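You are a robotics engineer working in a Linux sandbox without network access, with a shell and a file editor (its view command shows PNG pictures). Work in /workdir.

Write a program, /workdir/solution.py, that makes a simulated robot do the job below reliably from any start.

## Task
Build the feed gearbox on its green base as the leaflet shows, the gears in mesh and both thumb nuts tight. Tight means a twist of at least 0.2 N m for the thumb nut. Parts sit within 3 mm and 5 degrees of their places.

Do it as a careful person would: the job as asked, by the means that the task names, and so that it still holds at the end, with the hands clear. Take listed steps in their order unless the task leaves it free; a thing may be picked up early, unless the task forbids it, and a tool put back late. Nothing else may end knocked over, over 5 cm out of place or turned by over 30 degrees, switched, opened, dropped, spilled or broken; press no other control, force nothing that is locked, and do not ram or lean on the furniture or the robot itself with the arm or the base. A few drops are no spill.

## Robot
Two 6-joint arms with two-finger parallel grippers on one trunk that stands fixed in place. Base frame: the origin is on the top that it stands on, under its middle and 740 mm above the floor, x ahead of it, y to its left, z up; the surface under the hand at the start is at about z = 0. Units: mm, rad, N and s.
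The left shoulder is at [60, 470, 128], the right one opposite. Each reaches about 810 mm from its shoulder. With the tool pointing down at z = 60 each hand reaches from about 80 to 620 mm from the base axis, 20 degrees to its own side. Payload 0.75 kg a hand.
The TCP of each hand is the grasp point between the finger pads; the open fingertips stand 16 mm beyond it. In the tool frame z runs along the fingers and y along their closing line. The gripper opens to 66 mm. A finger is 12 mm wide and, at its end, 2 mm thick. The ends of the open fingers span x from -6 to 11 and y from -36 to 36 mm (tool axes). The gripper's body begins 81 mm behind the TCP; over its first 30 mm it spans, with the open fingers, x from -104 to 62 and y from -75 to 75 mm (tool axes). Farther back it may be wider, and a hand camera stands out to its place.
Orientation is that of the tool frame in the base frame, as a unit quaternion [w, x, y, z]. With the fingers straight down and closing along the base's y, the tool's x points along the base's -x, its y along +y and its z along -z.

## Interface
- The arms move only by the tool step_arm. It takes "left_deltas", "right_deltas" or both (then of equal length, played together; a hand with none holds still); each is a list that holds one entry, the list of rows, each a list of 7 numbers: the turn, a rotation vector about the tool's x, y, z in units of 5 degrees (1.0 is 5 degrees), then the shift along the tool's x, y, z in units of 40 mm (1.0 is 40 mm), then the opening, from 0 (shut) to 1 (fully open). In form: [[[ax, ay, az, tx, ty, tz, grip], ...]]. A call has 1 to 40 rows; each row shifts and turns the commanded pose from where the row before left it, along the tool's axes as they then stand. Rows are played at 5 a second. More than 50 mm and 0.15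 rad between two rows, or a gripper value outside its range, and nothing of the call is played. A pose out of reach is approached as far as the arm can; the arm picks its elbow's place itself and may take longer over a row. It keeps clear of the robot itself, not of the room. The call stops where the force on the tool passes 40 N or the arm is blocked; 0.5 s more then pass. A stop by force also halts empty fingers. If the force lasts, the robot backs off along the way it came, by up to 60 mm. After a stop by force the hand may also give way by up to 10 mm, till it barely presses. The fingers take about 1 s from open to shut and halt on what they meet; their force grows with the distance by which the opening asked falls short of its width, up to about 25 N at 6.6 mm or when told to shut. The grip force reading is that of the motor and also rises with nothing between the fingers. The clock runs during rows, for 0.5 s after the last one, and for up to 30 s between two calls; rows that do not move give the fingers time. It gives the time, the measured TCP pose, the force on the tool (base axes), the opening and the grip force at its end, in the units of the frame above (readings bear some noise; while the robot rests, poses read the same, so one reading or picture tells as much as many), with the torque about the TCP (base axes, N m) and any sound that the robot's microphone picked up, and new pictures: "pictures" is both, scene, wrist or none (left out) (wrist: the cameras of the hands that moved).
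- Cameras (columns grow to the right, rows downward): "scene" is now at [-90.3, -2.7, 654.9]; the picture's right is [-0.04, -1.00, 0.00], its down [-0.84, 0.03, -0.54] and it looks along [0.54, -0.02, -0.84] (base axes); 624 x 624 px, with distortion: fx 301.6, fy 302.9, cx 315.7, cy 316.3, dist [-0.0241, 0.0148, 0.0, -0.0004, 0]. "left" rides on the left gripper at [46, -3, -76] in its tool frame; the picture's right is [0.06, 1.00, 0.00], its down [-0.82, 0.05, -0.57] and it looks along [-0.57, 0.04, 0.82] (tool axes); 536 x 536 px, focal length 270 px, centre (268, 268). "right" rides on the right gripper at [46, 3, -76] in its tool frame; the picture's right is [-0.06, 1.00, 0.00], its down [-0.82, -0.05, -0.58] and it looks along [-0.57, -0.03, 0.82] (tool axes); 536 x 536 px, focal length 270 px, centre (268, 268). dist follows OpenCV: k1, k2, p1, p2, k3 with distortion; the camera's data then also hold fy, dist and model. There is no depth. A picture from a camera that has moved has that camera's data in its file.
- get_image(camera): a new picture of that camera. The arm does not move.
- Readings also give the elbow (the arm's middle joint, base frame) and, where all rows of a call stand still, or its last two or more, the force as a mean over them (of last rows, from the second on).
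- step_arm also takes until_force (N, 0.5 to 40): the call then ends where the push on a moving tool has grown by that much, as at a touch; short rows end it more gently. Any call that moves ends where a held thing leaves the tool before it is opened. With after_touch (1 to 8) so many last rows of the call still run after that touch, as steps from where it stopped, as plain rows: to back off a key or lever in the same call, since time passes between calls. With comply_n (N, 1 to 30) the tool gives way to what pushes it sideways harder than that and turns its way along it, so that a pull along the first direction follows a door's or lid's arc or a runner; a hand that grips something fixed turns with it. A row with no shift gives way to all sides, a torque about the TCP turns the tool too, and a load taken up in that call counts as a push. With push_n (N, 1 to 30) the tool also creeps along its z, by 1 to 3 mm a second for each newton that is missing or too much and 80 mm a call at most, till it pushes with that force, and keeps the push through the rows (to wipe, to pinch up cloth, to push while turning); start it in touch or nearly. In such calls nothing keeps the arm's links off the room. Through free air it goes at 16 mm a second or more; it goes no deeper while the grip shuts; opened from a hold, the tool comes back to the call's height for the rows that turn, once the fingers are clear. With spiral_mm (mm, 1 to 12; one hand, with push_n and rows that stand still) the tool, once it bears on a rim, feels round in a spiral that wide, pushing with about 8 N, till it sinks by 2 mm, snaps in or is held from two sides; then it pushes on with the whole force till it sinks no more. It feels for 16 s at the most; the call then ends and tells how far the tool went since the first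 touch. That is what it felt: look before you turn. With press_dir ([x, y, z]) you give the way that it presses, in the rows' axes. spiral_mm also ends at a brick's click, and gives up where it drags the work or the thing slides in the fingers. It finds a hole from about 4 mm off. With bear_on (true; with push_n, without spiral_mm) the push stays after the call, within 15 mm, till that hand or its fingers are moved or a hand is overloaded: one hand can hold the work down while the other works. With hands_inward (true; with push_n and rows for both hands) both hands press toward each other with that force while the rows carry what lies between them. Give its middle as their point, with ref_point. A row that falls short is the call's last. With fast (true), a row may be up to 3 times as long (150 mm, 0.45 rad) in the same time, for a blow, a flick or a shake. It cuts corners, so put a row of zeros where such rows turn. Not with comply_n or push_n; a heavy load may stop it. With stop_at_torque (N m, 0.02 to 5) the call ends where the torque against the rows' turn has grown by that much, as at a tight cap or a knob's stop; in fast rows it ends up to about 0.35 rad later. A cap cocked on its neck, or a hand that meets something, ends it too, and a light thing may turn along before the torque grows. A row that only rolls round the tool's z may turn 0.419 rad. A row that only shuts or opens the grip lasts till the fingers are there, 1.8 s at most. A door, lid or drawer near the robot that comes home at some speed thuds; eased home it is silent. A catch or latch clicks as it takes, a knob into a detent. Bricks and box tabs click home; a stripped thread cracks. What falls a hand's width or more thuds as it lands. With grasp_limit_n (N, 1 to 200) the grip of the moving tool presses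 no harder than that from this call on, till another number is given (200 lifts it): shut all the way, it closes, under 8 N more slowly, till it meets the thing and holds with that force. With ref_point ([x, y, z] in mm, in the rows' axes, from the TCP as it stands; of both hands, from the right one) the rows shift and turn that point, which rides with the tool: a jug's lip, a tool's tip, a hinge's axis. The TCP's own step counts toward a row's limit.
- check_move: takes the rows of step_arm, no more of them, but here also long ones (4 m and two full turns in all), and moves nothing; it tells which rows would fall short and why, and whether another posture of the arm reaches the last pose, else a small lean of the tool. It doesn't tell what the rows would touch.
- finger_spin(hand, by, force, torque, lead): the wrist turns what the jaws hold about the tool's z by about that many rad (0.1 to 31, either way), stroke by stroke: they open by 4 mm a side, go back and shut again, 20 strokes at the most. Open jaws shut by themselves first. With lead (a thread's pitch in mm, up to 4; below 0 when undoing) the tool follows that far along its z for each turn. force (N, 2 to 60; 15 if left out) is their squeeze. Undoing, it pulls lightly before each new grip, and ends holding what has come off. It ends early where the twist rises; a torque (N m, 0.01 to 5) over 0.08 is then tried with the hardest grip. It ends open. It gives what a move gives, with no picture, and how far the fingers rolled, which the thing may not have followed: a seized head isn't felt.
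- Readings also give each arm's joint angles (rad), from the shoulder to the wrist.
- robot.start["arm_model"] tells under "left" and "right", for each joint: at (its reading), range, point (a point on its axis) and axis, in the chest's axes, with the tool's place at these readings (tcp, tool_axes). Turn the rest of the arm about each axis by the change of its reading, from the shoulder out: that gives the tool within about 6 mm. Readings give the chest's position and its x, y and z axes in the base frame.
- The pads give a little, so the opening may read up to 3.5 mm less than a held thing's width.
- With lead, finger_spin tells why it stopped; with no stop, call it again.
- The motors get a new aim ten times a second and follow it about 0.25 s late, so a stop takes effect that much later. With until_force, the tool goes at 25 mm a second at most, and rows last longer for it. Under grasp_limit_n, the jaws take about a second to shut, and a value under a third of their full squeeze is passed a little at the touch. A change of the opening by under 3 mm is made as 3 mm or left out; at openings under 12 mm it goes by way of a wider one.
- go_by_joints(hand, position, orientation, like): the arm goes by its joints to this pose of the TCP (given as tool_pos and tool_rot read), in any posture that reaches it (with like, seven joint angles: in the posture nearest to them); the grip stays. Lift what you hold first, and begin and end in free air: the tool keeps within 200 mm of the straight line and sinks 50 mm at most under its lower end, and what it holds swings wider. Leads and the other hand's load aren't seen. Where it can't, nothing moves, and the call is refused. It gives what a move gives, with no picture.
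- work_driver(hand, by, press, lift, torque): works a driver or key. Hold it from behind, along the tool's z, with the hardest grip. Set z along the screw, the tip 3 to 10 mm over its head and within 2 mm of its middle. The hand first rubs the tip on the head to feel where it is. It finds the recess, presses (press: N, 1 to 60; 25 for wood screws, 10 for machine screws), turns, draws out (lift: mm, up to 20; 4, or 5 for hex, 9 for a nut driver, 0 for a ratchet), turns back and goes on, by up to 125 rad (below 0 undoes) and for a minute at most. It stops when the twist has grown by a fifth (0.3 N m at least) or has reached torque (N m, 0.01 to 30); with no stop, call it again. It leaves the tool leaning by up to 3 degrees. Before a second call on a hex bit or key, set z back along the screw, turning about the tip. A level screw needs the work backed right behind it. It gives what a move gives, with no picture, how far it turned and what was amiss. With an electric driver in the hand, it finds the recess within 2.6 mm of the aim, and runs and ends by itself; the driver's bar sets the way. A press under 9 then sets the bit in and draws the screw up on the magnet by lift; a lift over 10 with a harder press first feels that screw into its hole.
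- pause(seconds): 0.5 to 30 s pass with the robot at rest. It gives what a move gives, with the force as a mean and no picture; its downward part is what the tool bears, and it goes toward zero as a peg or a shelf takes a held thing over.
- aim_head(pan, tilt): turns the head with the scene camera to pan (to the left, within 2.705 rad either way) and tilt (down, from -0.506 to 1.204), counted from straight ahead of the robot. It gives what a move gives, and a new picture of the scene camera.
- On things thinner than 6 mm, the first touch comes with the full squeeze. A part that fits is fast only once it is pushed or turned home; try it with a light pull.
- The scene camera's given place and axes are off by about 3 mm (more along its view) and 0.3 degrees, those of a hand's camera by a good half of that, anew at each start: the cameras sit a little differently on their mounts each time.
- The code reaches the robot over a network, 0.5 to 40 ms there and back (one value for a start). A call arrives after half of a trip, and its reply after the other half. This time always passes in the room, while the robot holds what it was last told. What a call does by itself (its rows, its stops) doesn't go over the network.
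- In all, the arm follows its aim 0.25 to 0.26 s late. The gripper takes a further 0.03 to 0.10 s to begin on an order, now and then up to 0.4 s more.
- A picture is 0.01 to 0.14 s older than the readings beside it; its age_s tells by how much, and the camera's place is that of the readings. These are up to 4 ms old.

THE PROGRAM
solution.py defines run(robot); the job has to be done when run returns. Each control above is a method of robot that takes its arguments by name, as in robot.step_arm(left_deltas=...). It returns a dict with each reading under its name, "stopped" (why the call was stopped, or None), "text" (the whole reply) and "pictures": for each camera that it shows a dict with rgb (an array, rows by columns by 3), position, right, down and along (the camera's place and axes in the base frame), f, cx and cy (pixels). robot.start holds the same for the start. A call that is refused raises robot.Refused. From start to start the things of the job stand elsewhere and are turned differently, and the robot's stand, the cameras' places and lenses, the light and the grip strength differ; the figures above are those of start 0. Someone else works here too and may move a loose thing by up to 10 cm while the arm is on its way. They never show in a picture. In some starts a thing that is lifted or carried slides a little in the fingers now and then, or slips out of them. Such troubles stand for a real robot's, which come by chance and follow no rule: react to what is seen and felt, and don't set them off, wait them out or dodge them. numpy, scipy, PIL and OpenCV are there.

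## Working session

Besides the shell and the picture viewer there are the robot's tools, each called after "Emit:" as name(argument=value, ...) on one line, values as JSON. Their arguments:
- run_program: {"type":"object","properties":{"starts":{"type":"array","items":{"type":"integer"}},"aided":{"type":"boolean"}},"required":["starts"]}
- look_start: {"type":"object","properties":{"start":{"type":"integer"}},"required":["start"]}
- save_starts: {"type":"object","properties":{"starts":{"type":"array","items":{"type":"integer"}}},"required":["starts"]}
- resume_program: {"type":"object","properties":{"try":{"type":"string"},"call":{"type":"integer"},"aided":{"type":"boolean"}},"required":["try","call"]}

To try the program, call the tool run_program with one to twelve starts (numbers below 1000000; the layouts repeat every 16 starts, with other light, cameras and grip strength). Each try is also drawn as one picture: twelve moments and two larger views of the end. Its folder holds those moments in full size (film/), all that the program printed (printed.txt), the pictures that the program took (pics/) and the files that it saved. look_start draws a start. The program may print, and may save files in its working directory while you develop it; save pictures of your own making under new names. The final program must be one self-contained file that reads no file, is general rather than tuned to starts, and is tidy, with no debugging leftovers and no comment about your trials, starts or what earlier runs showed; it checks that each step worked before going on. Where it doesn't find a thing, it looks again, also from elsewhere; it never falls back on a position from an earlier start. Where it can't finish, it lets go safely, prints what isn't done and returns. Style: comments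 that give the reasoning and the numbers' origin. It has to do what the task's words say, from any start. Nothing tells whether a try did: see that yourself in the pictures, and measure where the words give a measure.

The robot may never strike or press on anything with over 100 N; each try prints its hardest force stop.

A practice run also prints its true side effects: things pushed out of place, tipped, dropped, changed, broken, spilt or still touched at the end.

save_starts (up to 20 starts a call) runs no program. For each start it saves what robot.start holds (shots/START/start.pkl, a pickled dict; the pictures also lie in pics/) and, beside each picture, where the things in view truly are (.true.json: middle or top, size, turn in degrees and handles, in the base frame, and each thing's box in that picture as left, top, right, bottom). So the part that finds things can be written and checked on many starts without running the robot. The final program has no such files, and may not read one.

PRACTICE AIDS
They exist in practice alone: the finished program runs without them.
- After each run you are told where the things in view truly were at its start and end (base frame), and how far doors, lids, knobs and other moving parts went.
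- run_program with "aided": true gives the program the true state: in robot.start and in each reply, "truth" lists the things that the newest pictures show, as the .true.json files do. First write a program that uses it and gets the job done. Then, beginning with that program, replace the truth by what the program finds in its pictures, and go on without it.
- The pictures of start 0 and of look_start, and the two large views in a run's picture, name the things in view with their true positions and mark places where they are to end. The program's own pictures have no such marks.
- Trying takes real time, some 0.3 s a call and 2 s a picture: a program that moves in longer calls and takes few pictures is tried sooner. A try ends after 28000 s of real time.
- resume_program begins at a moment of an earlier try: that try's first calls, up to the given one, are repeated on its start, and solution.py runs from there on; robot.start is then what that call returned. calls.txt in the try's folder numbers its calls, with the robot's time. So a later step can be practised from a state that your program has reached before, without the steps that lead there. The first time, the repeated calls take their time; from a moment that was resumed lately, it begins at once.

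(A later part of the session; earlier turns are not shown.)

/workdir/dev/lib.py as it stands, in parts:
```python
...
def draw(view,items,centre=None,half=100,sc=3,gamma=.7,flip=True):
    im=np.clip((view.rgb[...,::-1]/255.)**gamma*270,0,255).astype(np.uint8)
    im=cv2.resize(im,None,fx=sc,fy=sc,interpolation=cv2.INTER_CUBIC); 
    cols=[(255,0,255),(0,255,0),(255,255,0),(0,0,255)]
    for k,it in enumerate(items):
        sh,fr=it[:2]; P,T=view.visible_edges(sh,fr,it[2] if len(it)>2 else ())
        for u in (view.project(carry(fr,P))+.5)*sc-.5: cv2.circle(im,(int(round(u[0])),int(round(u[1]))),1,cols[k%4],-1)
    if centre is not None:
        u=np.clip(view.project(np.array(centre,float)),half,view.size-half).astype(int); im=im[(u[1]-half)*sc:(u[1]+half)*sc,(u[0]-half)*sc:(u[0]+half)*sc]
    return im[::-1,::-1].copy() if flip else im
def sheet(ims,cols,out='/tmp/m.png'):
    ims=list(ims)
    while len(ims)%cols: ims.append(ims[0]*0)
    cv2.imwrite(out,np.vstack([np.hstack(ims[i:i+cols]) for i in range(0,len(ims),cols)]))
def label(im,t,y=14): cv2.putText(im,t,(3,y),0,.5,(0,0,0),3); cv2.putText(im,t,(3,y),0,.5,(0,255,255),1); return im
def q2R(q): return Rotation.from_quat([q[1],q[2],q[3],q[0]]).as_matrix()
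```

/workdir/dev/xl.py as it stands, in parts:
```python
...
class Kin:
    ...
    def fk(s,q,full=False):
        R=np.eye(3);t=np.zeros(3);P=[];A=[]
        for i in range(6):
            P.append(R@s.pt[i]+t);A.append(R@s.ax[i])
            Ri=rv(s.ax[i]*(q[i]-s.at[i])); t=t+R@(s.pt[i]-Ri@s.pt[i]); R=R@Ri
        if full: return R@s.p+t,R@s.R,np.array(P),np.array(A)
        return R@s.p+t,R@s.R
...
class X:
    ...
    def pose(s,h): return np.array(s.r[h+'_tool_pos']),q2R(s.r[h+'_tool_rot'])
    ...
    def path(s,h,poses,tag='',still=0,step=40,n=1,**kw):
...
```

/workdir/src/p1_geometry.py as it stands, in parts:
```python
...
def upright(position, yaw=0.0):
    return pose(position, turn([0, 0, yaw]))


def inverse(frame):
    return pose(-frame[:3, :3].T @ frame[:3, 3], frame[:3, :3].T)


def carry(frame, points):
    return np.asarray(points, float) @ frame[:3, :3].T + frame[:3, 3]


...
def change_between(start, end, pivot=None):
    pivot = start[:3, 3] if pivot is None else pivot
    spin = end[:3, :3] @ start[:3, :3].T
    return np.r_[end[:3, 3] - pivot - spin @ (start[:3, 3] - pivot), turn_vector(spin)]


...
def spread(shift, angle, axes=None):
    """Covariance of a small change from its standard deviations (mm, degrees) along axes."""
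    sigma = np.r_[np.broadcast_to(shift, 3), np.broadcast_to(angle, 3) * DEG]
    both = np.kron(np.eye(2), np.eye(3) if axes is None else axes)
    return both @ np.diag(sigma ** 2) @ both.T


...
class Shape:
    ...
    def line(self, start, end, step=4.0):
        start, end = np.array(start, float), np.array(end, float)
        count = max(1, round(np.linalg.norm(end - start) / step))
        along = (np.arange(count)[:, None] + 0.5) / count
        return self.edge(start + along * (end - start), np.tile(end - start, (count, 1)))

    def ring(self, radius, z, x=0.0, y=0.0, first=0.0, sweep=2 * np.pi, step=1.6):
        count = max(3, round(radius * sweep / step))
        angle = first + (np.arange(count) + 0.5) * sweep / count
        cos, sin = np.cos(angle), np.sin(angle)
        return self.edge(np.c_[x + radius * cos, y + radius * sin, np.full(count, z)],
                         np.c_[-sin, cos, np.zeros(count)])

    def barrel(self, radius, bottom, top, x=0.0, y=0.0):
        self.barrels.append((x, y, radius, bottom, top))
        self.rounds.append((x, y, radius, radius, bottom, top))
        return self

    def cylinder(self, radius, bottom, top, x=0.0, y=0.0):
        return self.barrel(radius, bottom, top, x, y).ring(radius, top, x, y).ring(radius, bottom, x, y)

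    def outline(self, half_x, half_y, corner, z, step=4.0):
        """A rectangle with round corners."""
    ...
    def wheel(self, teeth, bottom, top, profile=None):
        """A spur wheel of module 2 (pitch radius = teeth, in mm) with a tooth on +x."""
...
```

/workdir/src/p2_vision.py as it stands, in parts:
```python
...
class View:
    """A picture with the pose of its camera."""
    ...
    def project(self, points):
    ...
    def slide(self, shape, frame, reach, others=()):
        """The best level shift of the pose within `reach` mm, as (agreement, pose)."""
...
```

View /tmp/m.png

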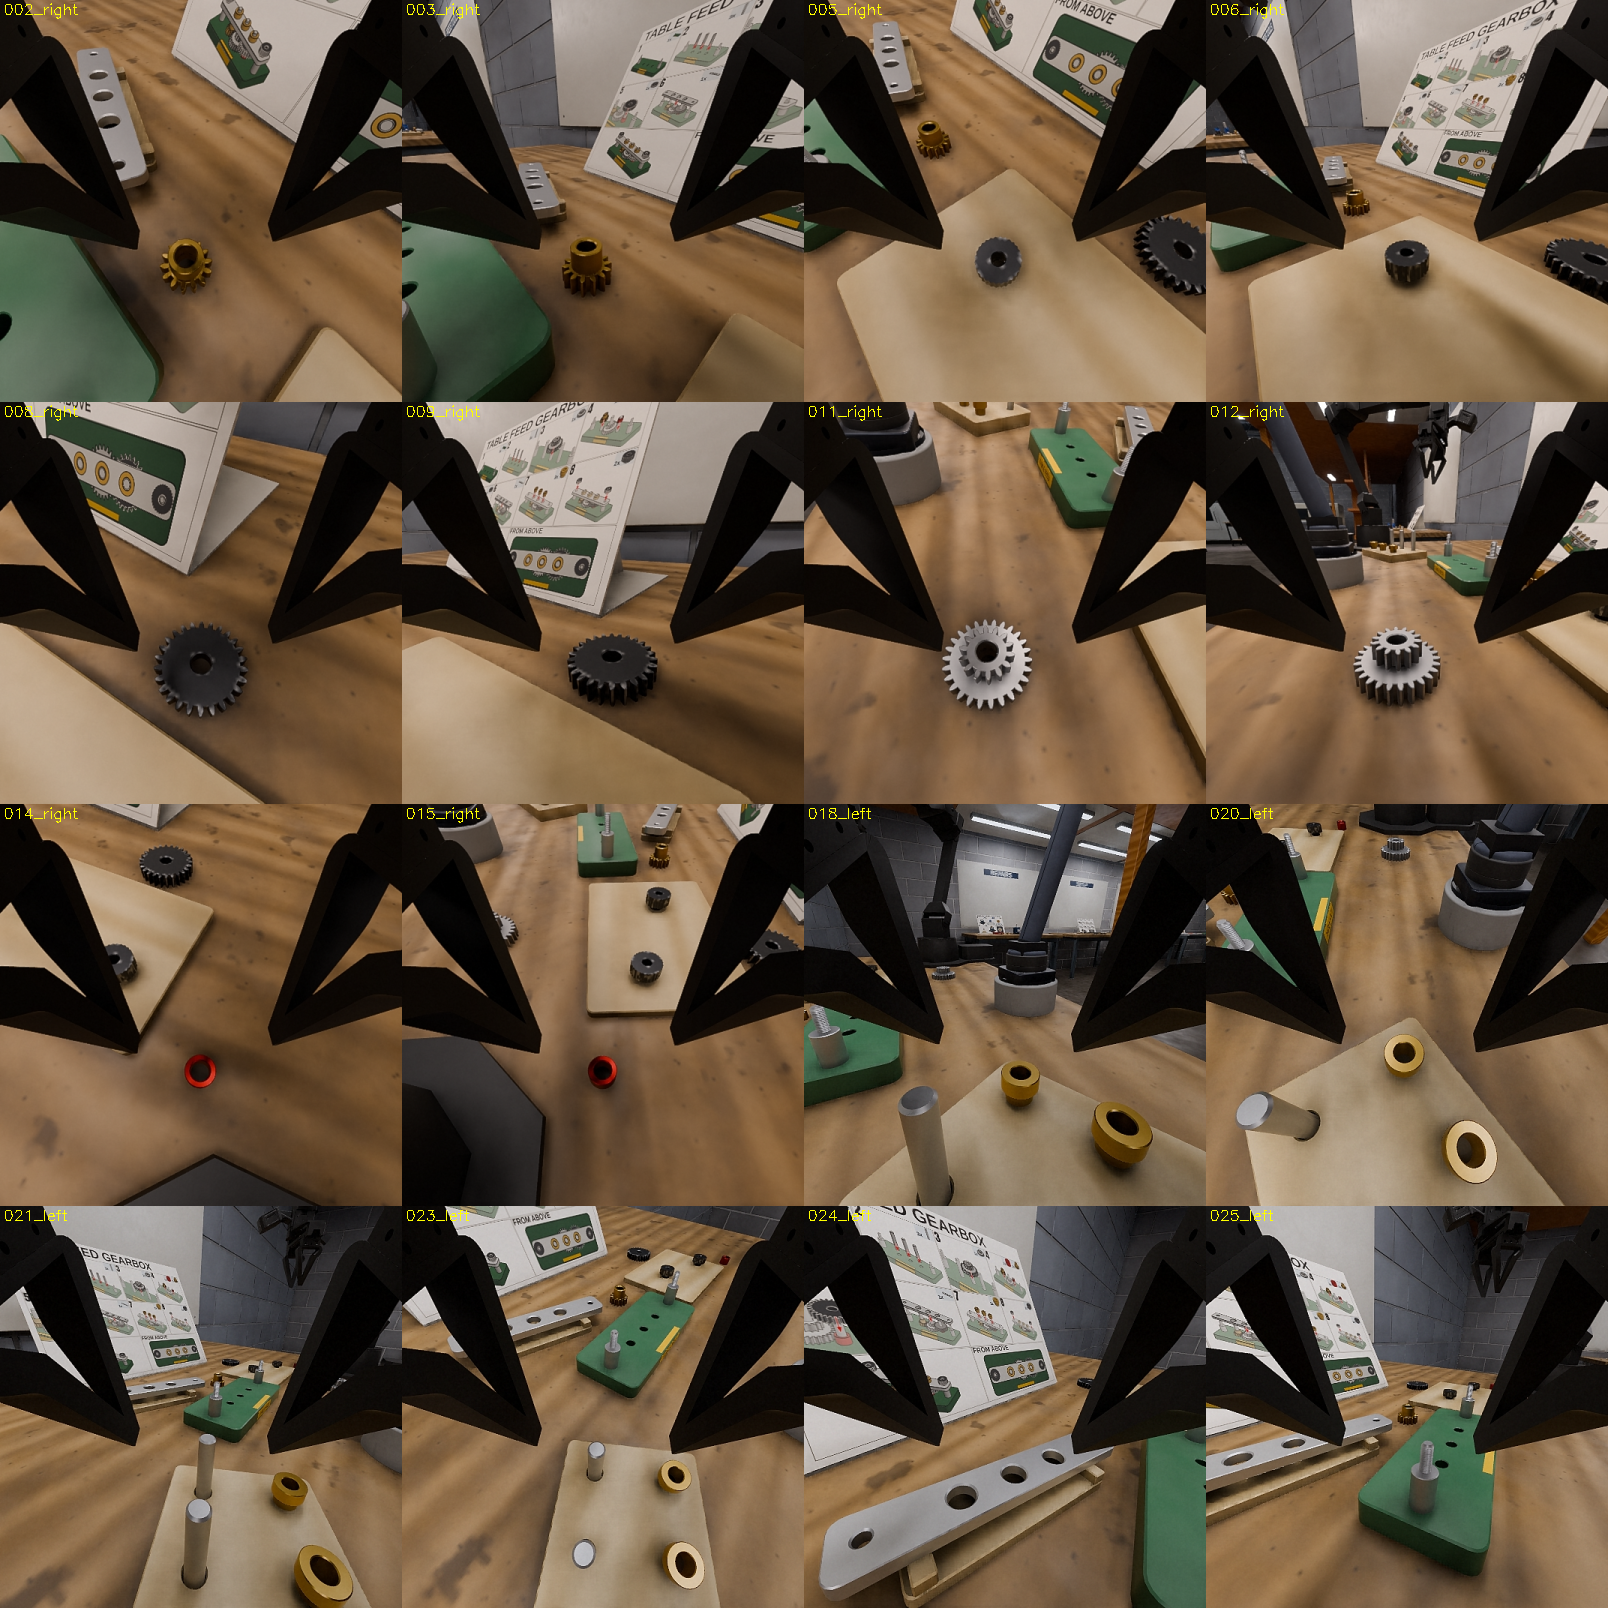

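```bash
cd /workdir; cat > src/p3_parts.py <<'EOF'

# The holes for the shafts lie one centre distance apart, which is the sum of the pitch radii
# (26 + 14 mm) and 0.3 mm of backlash; the posts stand farther out on the same line.
HOLE_PITCH, POST_PITCH = 40.3, 92.0
BASE_TOP, POST_TOP, STUD_TOP = 20.0, 47.5, 69.0
BORE = 6.3


def base_shape():
    shape = Shape().outline(109.5, 44.5, 10.2, BASE_TOP).box(110, 45, 0, BASE_TOP)
    for x in (-HOLE_PITCH, 0, HOLE_PITCH):
        shape.ring(BORE, BASE_TOP, x, step=1.2)
    for x in (-POST_PITCH, POST_PITCH):
        shape.cylinder(8.9, BASE_TOP, POST_TOP, x).barrel(3.8, POST_TOP, STUD_TOP - 1, x).ring(2.8, STUD_TOP, x)
    for y in (-43.3, -34.9):
        shape.line([-34.3, y, BASE_TOP], [34.3, y, BASE_TOP])
    return shape


def plate_shape():
    shape = Shape().outline(106.6, 17.6, 6, 10).box(107, 18, 0, 10)
    for x, radius in [(-POST_PITCH, 4.5), (-HOLE_PITCH, 9), (0, 9), (HOLE_PITCH, 9), (POST_PITCH, 4.5)]:
        shape.ring(radius, 10, x, step=1.2)
    return shape


SHAPES = {
    "base": base_shape(),
    "plate": plate_shape(),
    "shaft": Shape().barrel(6, 0, 66.8).ring(4.8, 68, step=0.8).ring(6, 66.8, step=1.0),
    "double gear": Shape(26).wheel(26, 0, 12).wheel(14, 14, 26).ring(BORE, 26, step=1.0),
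    "pinion": Shape(14).wheel(14, 0, 12).barrel(10, 12, 26).ring(10, 26).ring(BORE, 26, step=1.0),
    "output gear": Shape(26).wheel(26, 0, 12).ring(BORE, 12, step=1.0),
    "collar": Shape().cylinder(9.5, 0, 14).ring(BORE, 14, step=1.0),
    "bush": Shape().cylinder(11.5, 10, 20).barrel(8.5, 0, 10).ring(BORE, 20, step=1.0),
    "nut": Shape().cylinder(13.2, 5, 17).barrel(8, 0, 5).ring(4, 17, step=1.0),
}
EOF
cat > /tmp/t1.py <<'EOF'
exec(open('/workdir/dev/lib.py').read())
sys.path.insert(0,'/workdir/dev')
from xl import Kin,J
log=pickle.load(open('/workdir/runs/007_start1/log.pkl','rb'))
OFF={'left':np.radians([-2.17,-0.81,1.16,4.43,0.49,-4.36]),'right':np.radians([-0.27,1.24,-0.73,-1.85,1.73,0.38])}
s=log[0]['r']
kin={h:Kin(s['arm_model'][h],np.array([0,0,128.])) for h in OFF}
truth=json.load(open('/workdir/shots/1/pics/000_scene.true.json'))['things']
def views(log):
    out=[]
    for e in log:
        if e['tag']!='view': continue
        h=e['h'];r=e['r'];pic=r['pictures'][h]
        tool=pose(r[h+'_tool_pos'],q2R(r[h+'_tool_rot'])); v=View(pic)
        mount=inverse(tool)@v.camera; mount[:3,3]=[46,3 if h=='right' else -3,-76]
        q=np.array(r[h+'_joint angles'])[J]
        p0,R0=kin[h].fk(q);p1,R1=kin[h].fk(q+OFF[h])
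        v.camera=pose(p1,R1)@inverse(pose(p0,R0))@tool@mount
        v.h=h;v.r=r
        out.append(v)
    return out
V7=views(log); V3=views(pickle.load(open('/workdir/runs/003_start1/log.pkl','rb')))
def T(i): t=truth[i]; return upright([*t['centre'][:2],t['foot_top_z'][0]],t['yaw']*DEG)
EOF
cat > /tmp/t2.py <<'EOF'
exec(open('/tmp/t1.py').read())
items=[(0,'pinion',6),(1,'pinion',6),(2,'nut',11),(3,'nut',11),(4,'output gear',9),(5,'output gear',9),(6,'double gear',7),(7,'double gear',7),(8,'collar',8),(9,'collar',8),(10,'bush',3),(11,'bush',3)]
ims=[]
for vi,name,ti in items:
    v=V7[vi];sh=SHAPES[name];F=T(ti)
    sc,F1=v.slide(sh,F,8)
    s=v.fit(sh,F1,spread([5,5,3],[1,1,10]))
    print(name,round(sc,2),round(s.score,2),s.count,change_between(F,s.pose)*[1,1,1,57,57,57])
    c=carry(s.pose,[0,0,10]); half=70 if 'gear' in name else 42
    a=draw(v,[(sh,s.pose)],c,half,6 if half==42 else 4); b=draw(v,[],c,half,6 if half==42 else 4)
    ims+=[cv2.resize(a,(400,400),interpolation=cv2.INTER_AREA),cv2.resize(b,(400,400),interpolation=cv2.INTER_AREA)]
sheet(ims[:16],4,'/tmp/m.png');sheet(ims[16:],4,'/tmp/m2.png')
EOF
python3 /tmp/t2.py
```

```text
pinion 0.5 0.68 149 [ 2.49 -0.65 -5.88  0.41 -0.8  -0.43]
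pinion 0.61 0.81 151 [ 2.98  2.03 -3.46 -0.14 -0.24 -0.58]
nut 0.72 0.73 105 [ 1.16 -1.25 -0.03  0.41 -0.44  0.03]
nut 0.7 0.76 117 [ 0.15 -2.59  1.91 -0.33 -0.44  0.02]
output gear 0.12 0.15 196 [ 2.42 -4.8   1.03  0.16  0.59  0.37]
output gear 0.22 0.26 196 [-3.44 -2.17  1.03  0.42 -0.18 -0.38]
double gear 0.21 0.47 280 [-2.02  7.01 -3.91  0.58 -0.01 -0.1 ]
double gear 0.29 0.53 253 [-0.1   7.09  1.88  0.54 -0.51 -0.47]
collar 0.96 0.97 96 [-0.03 -2.52  2.52  0.1  -0.28  0.01]
collar 0.92 0.95 100 [ 0.09 -0.51  2.73  0.31  0.3  -0.02]
bush 0.81 0.85 121 [-2.64  1.1  -2.16  0.91 -0.41  0.07]
bush 0.87 0.92 111 [-1.72 -0.53 -2.53  0.06 -0.6   0.03]
```

View /tmp/m.png

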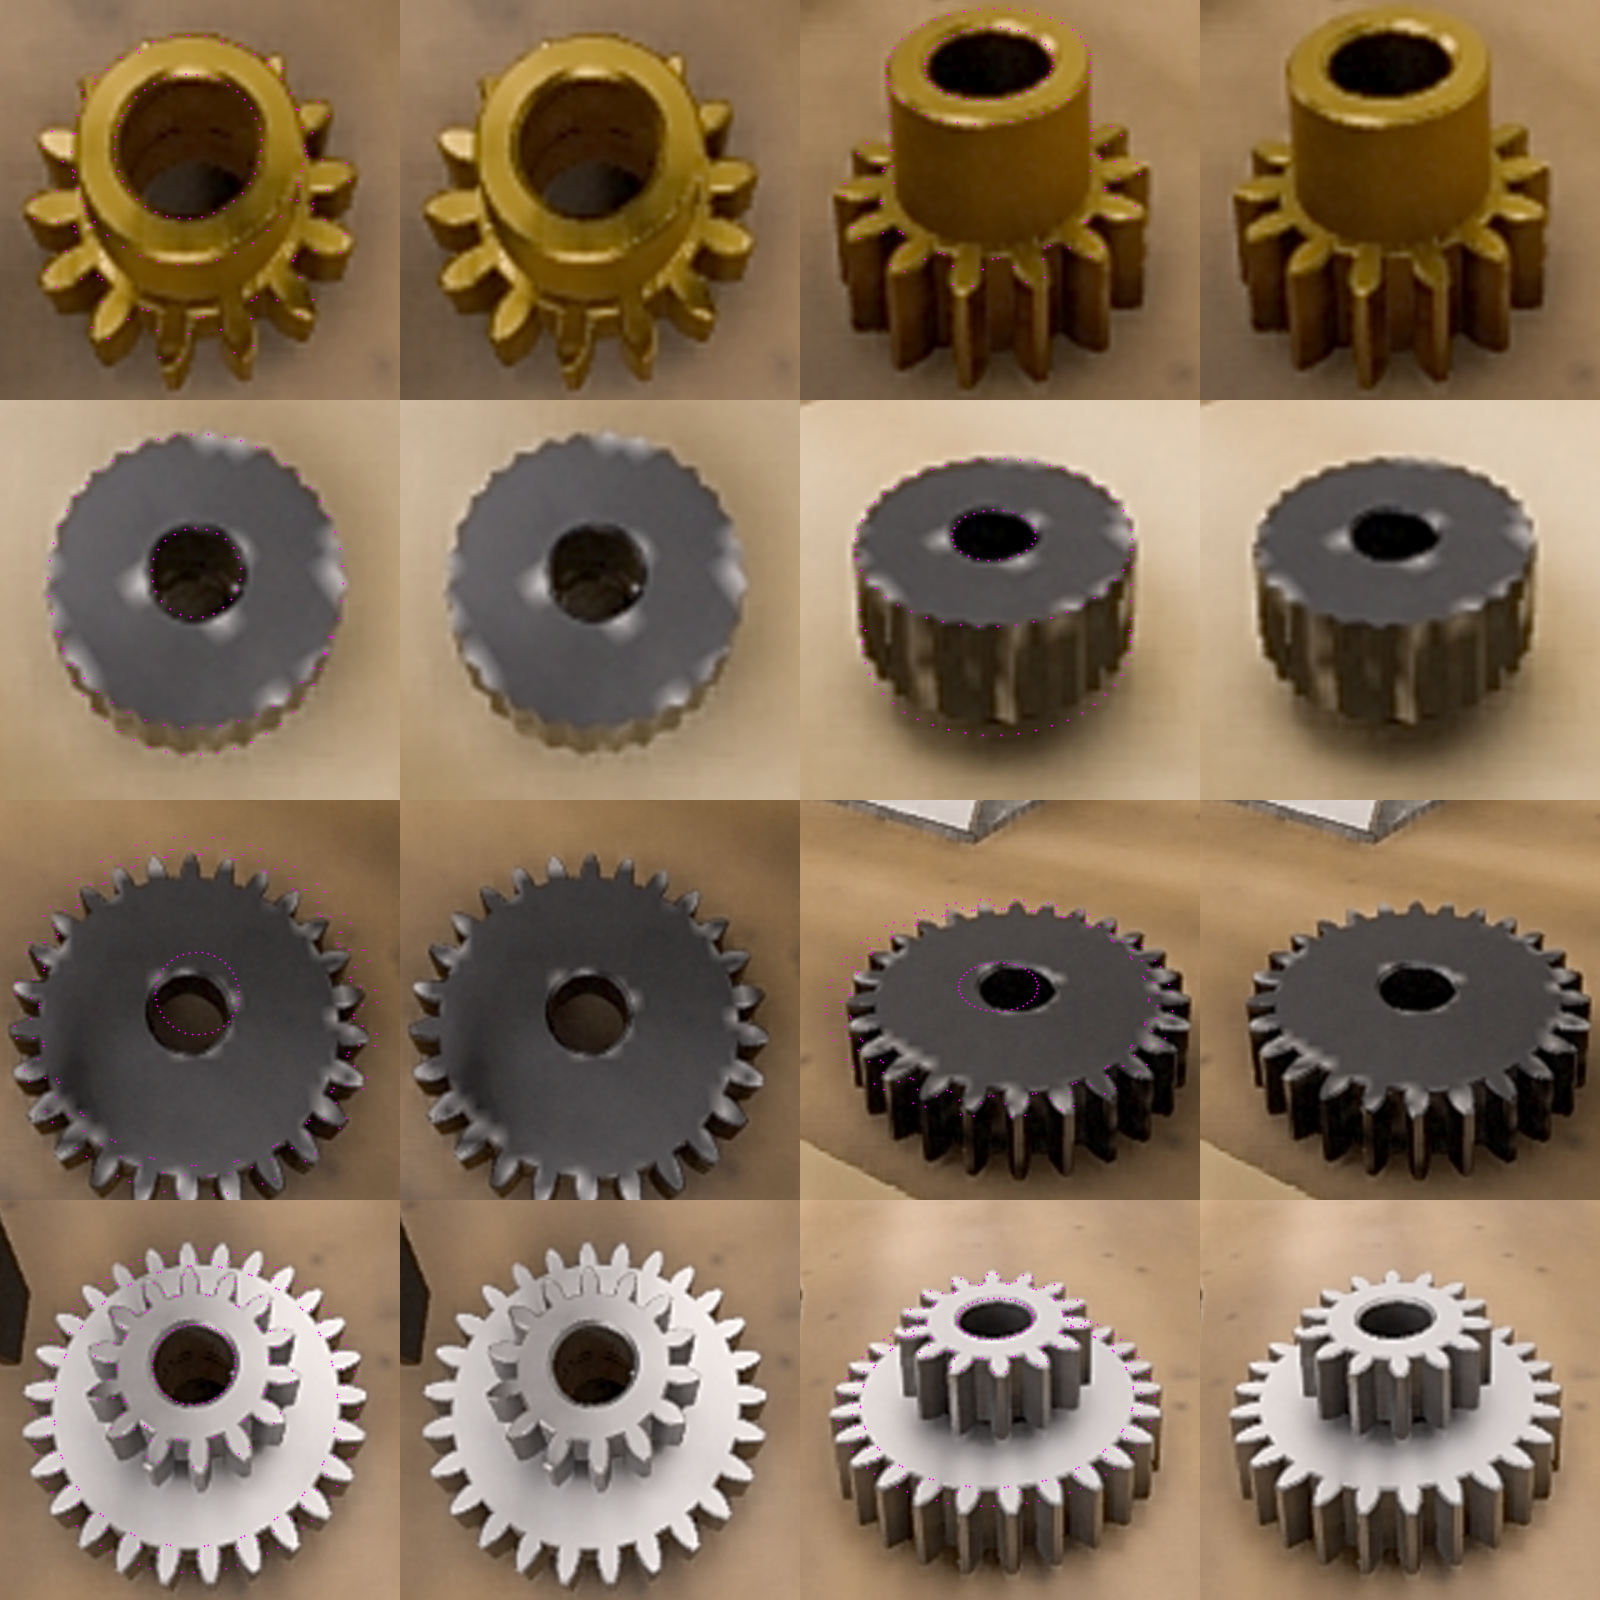

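```bash
cd /workdir; cat >> dev/lib.py <<'EOF'
def rectify(v,F,z,half,res=8,gamma=.7):
    g=(np.arange(int(2*half*res))+.5)/res-half
    X,Y=np.meshgrid(g,-g); P=np.stack([X,Y,np.full_like(X,z)],-1)
    u=v.project(carry(F,P)).astype(np.float32)
    im=cv2.remap(v.rgb,u,None,cv2.INTER_CUBIC)
    return np.clip((np.clip(im[...,::-1],0,255)/255.)**gamma*270,0,255).astype(np.uint8)
EOF
sed -i 's/cv2.circle(im,(int(round(u\[0\])),int(round(u\[1\]))),1,/cv2.circle(im,(int(round(u[0])),int(round(u[1]))),1+(sc>3),/' dev/lib.py
cat > /tmp/t3.py <<'EOF'
exec(open('/tmp/t1.py').read())
ims=[]
for vi,name,ti,teeth,z,zb in [(4,'output gear',9,26,12,12),(5,'output gear',9,26,12,12),(6,'double gear',7,26,12,26),(6,'double gear',7,14,26,26),(7,'double gear',7,26,12,26),(7,'double gear',7,14,26,26),(0,'pinion',6,14,12,26),(1,'pinion',6,14,12,26)]:
    v=V7[vi];F=T(ti)
    sh=Shape().wheel(teeth,z-12,z).ring(BORE,zb,step=1.)
    if name=='pinion': sh.barrel(10,12,26)
    if name=='double gear' and teeth==26: sh.rounds.append((0,0,15,16,12,26))
    best=max(((*v.slide(sh,F@upright([0,0,0],a),10),a) for a in np.arange(8)/8*2*np.pi/teeth),key=lambda t:t[0])
    s=v.fit(sh,best[1],spread([5,5,3],[1,1,10]))
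    d=change_between(F,s.pose)*[1,1,1,57.3,57.3,57.3]
    print(name,teeth,round(best[0],2),round(s.score,2),s.count,d,'phase',round(d[5]/360*teeth,2))
    half=teeth+5
    im=rectify(v,s.pose,z,half,200/half)
    for p in sh.points[np.abs(sh.points[:,2]-z)<.1]: cv2.circle(im,(int((p[0]+half)*200/half),int((half-p[1])*200/half)),1,(255,0,255),-1)
    ims.append(cv2.resize(im,(400,400)))
sheet(ims,4)
EOF
python3 /tmp/t3.py
```

```text
output gear 26 0.36 0.75 196 [ 1.39 -4.25 -5.9  -0.02 -0.58  7.4 ] phase 0.53
output gear 26 0.55 0.64 196 [ 1.42 -3.23 -2.11 -0.5  -0.05  7.15] phase 0.52
double gear 26 0.45 0.95 196 [-2.04  6.2  -1.7   0.68  0.22  6.81] phase 0.49
double gear 14 0.51 0.72 124 [-1.87  6.49 -3.26  0.   -0.15 -0.65] phase -0.03
double gear 26 0.37 0.85 159 [-0.17  5.61  2.83  0.5  -0.6   6.4 ] phase 0.46
double gear 14 0.62 0.88 124 [-0.13  7.04  1.95  0.63 -0.47 -0.39] phase -0.02
pinion 14 0.55 0.72 110 [ 2.33 -0.73 -5.27  0.51 -0.77 -0.29] phase -0.01
pinion 14 0.57 0.78 112 [ 3.24  2.5  -4.14 -0.72  0.5  -0.15] phase -0.01
```

View /tmp/m.png

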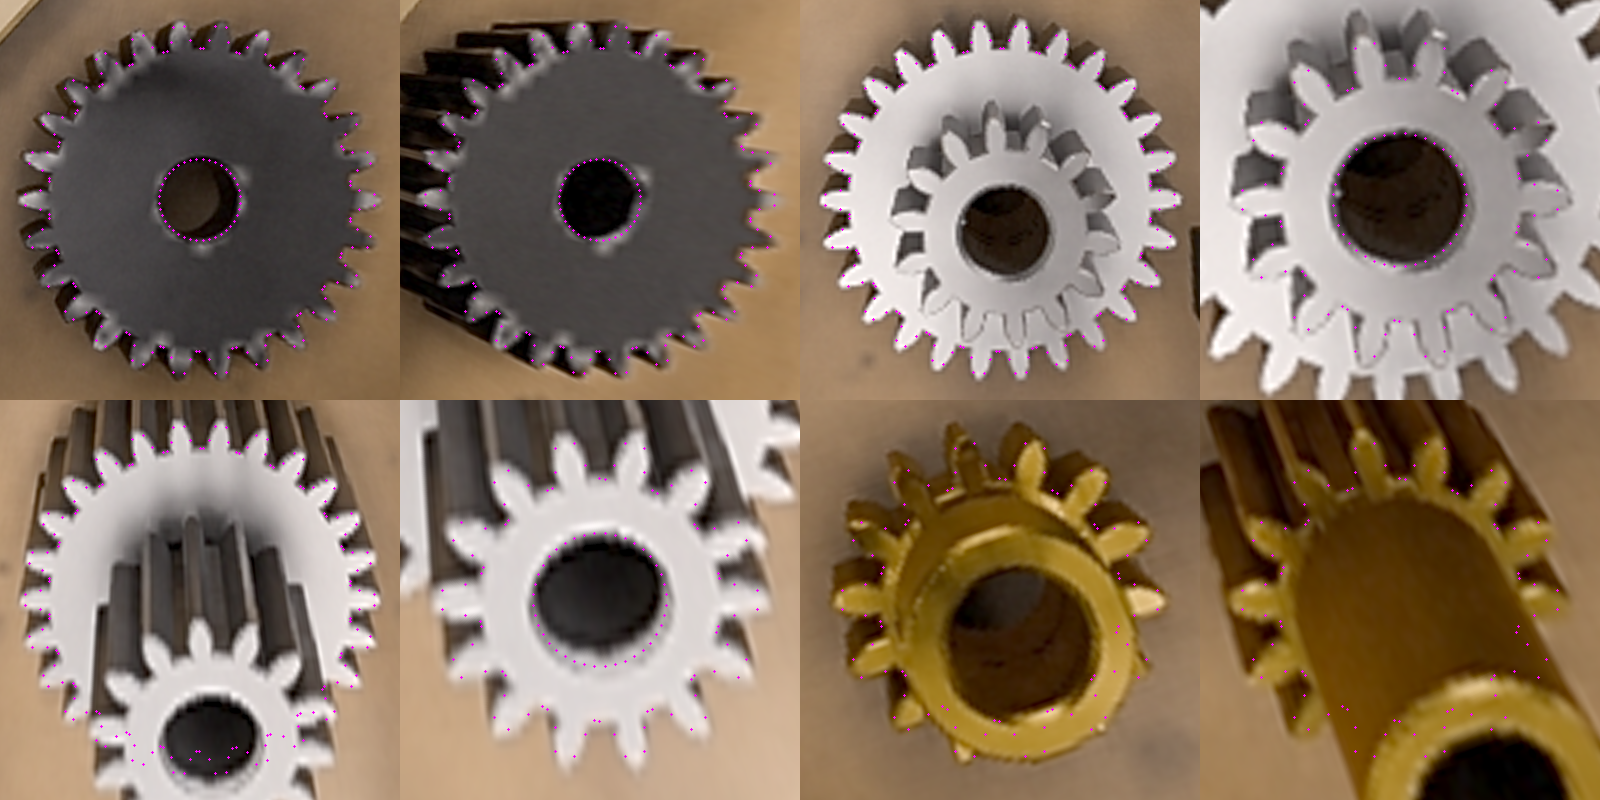

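```bash
cd /workdir; python3 - <<'EOF'
import pickle,json
s=pickle.load(open('shots/1/start.pkl','rb'))
for h in ('left','right'):
    for k,v in s['arm_model'][h].items(): print(h,k,v)
print({k:v for k,v in s['pictures']['left'].items() if k!='rgb'})
print([k for k in s if k not in('pictures',)])
for i in (0,3,5,7,9,11):
    for t in json.load(open(f'shots/{i}/pics/000_scene.true.json'))['things']:
        if t['name'] in('leaflet','shaft board'): print(i,t)
EOF
```

```text
left at [0.94143, 0.46583, 0.0, 0.95923, 0.00157, 1.73835, 0.93445]
left range [[-3.05433, 3.05433], [-1.81514, 1.22173], [0.0, 0.0], [0.03491, 3.10669], [-3.05433, 3.05433], [-1.8326, 2.19911], [-3.05433, 3.05433]]
left point [[60.0, 470.0, -48.0], [60.0, 470.0, 0.0], [60.0, 470.0, 0.0], [170.6, 318.1, 241.3], [287.1, 158.1, 270.4], [345.3, 78.1, 284.9], [343.9, 79.8, 180.2]]
left axis [[0.0, 0.0, -1.0], [0.8084, 0.5886, 0.0], [0.0, 0.0, 0.0], [0.8084, 0.5886, 0.0], [-0.5824, 0.7998, -0.1453], [0.8085, 0.5884, -0.0016], [0.0141, -0.0166, 0.9998]]
left slides [False, False, False, False, False, False, False]
left tcp [342.6, 81.4, 85.2]
left tool_axes [[-0.9999, 0.0063, 0.0134], [0.0066, 0.9998, 0.0165], [-0.0133, 0.0166, -0.9998]]
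right at [0.87232, 0.0939, 0.0, 1.42785, 0.00175, 1.63869, 0.86691]
right range [[-3.05433, 3.05433], [-1.81514, 1.22173], [0.0, 0.0], [0.03491, 3.10669], [-3.05433, 3.05433], [-1.8326, 2.19911], [-3.05433, 3.05433]]
right point [[60.0, -470.0, -48.0], [60.0, -470.0, 0.0], [60.0, -470.0, 0.0], [116.2, -403.0, 293.1], [244.7, -250.1, 302.9], [308.9, -173.6, 307.8], [307.5, -175.0, 203.1]]
right axis [[0.0, 0.0, 1.0], [-0.7658, 0.643, 0.0], [0.0, 0.0, 0.0], [-0.7658, 0.643, 0.0], [0.6423, 0.7649, 0.049], [-0.7659, 0.643, 0.0017], [-0.0135, -0.0134, -0.9998]]
right slides [False, False, False, False, False, False, False]
right tcp [306.3, -176.2, 108.1]
right tool_axes [[-0.9999, -0.0046, 0.0128], [-0.0048, 0.9999, -0.0134], [-0.0127, -0.0134, -0.9998]]
{'position': array([296.4,  76.8, 289.9]), 'right': array([-0.054 ,  0.9984,  0.0167]), 'down': array([0.8247, 0.0351, 0.5645]), 'along': array([ 0.5631,  0.0443, -0.8252]), 'f': 270.0, 'cx': 268.0, 'cy': 268.0, 'age_s': 0.042}
['stopped', 'text', 'clock', 'left_tool_pos', 'left_tool_rot', 'left_wrist_force', 'left_wrist_torque', 'left_finger_gap', 'left_grip_force', 'left_joint angles', 'left_elbow', 'right_tool_pos', 'right_tool_rot', 'right_wrist_force', 'right_wrist_torque', 'right_finger_gap', 'right_grip_force', 'right_joint angles', 'right_elbow', 'chest position', 'chest axes', 'head pan, tilt', 'arm_model']
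0 {'name': 'leaflet', 'centre': [473.0, 192.0, 133.0], 'size': [420.0, 193.0, 265.0], 'yaw': -89.0, 'tilt': 0, 'foot_top_z': [0.0, 265.0], 'box': [126, 174, 316, 307]}
3 {'name': 'shaft board', 'centre': [269.0, 266.0, 10.0], 'size': [170.0, 120.0, 20.0], 'yaw': -59.0, 'tilt': 0, 'foot_top_z': [0.0, 20.0], 'box': [177, 293, 252, 356]}
5 {'name': 'leaflet', 'centre': [584.0, -52.0, 133.0], 'size': [420.0, 193.0, 265.0], 'yaw': -90.0, 'tilt': 0, 'foot_top_z': [0.0, 265.0], 'box': [231, 118, 401, 246]}
9 {'name': 'leaflet', 'centre': [596.0, 87.0, 133.0], 'size': [420.0, 193.0, 265.0], 'yaw': -77.0, 'tilt': 0, 'foot_top_z': [0.0, 265.0], 'box': [216, 74, 386, 217]}
```

```bash
cd /workdir; cat > /tmp/t4.py <<'EOF'
exec(open('/workdir/dev/lib.py').read())
log=pickle.load(open('/workdir/runs/004_start1/log.pkl','rb'))
es=[e for e in log if e['tag']=='gap']
print([(e['h'],e['r'][e['h']+'_finger_gap']) for e in es])
FING=np.array([(7.5,0,16),(-2,0,16),(7.5,2,16),(-2,2,16),(-22,5.6,-40),(16.2,20.1,-24.4),(16.2,3.5,-24.4),(-22,30,-40)])
ROOT=np.array([(16.2,20.1,-24.4),(16.2,3.5,-24.4),(-22,5.6,-40),(30,6,-50),(30,36,-50),(-30,7.5,-62),(-30,40,-62)])
ims=[]
for e in es[::max(1,len(es)//6)][:6]:
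    h=e['h'];r=e['r'];v=View(r['pictures'][h]);tool=pose(r[h+'_tool_pos'],q2R(r[h+'_tool_rot']))
    m=inverse(tool)@v.camera;m[:3,3]=[46,3 if h=='right' else -3,-76];v.camera=m
    g=r[h+'_finger_gap'];im=draw(v,[],sc=1,gamma=.45,flip=False)
    for s in(1,-1):
        for P in(FING,ROOT):
            u=v.project((P+[0,g/2,0])*[1,s,1]);cv2.polylines(im,[cv2.convexHull(u.astype(np.int32))],True,(0,255,0),1)
    ims.append(label(im,f'{h} {g}'))
sheet(ims,3)
EOF
python3 /tmp/t4.py
```

```text
[('right', 66.0), ('right', 56.1), ('right', 45.9), ('right', 36.0), ('right', 27.0), ('right', 20.1), ('right', 12.1), ('right', 5.9), ('right', 0.0), ('right', 12.1), ('right', 30.1), ('right', 66.0)]
```

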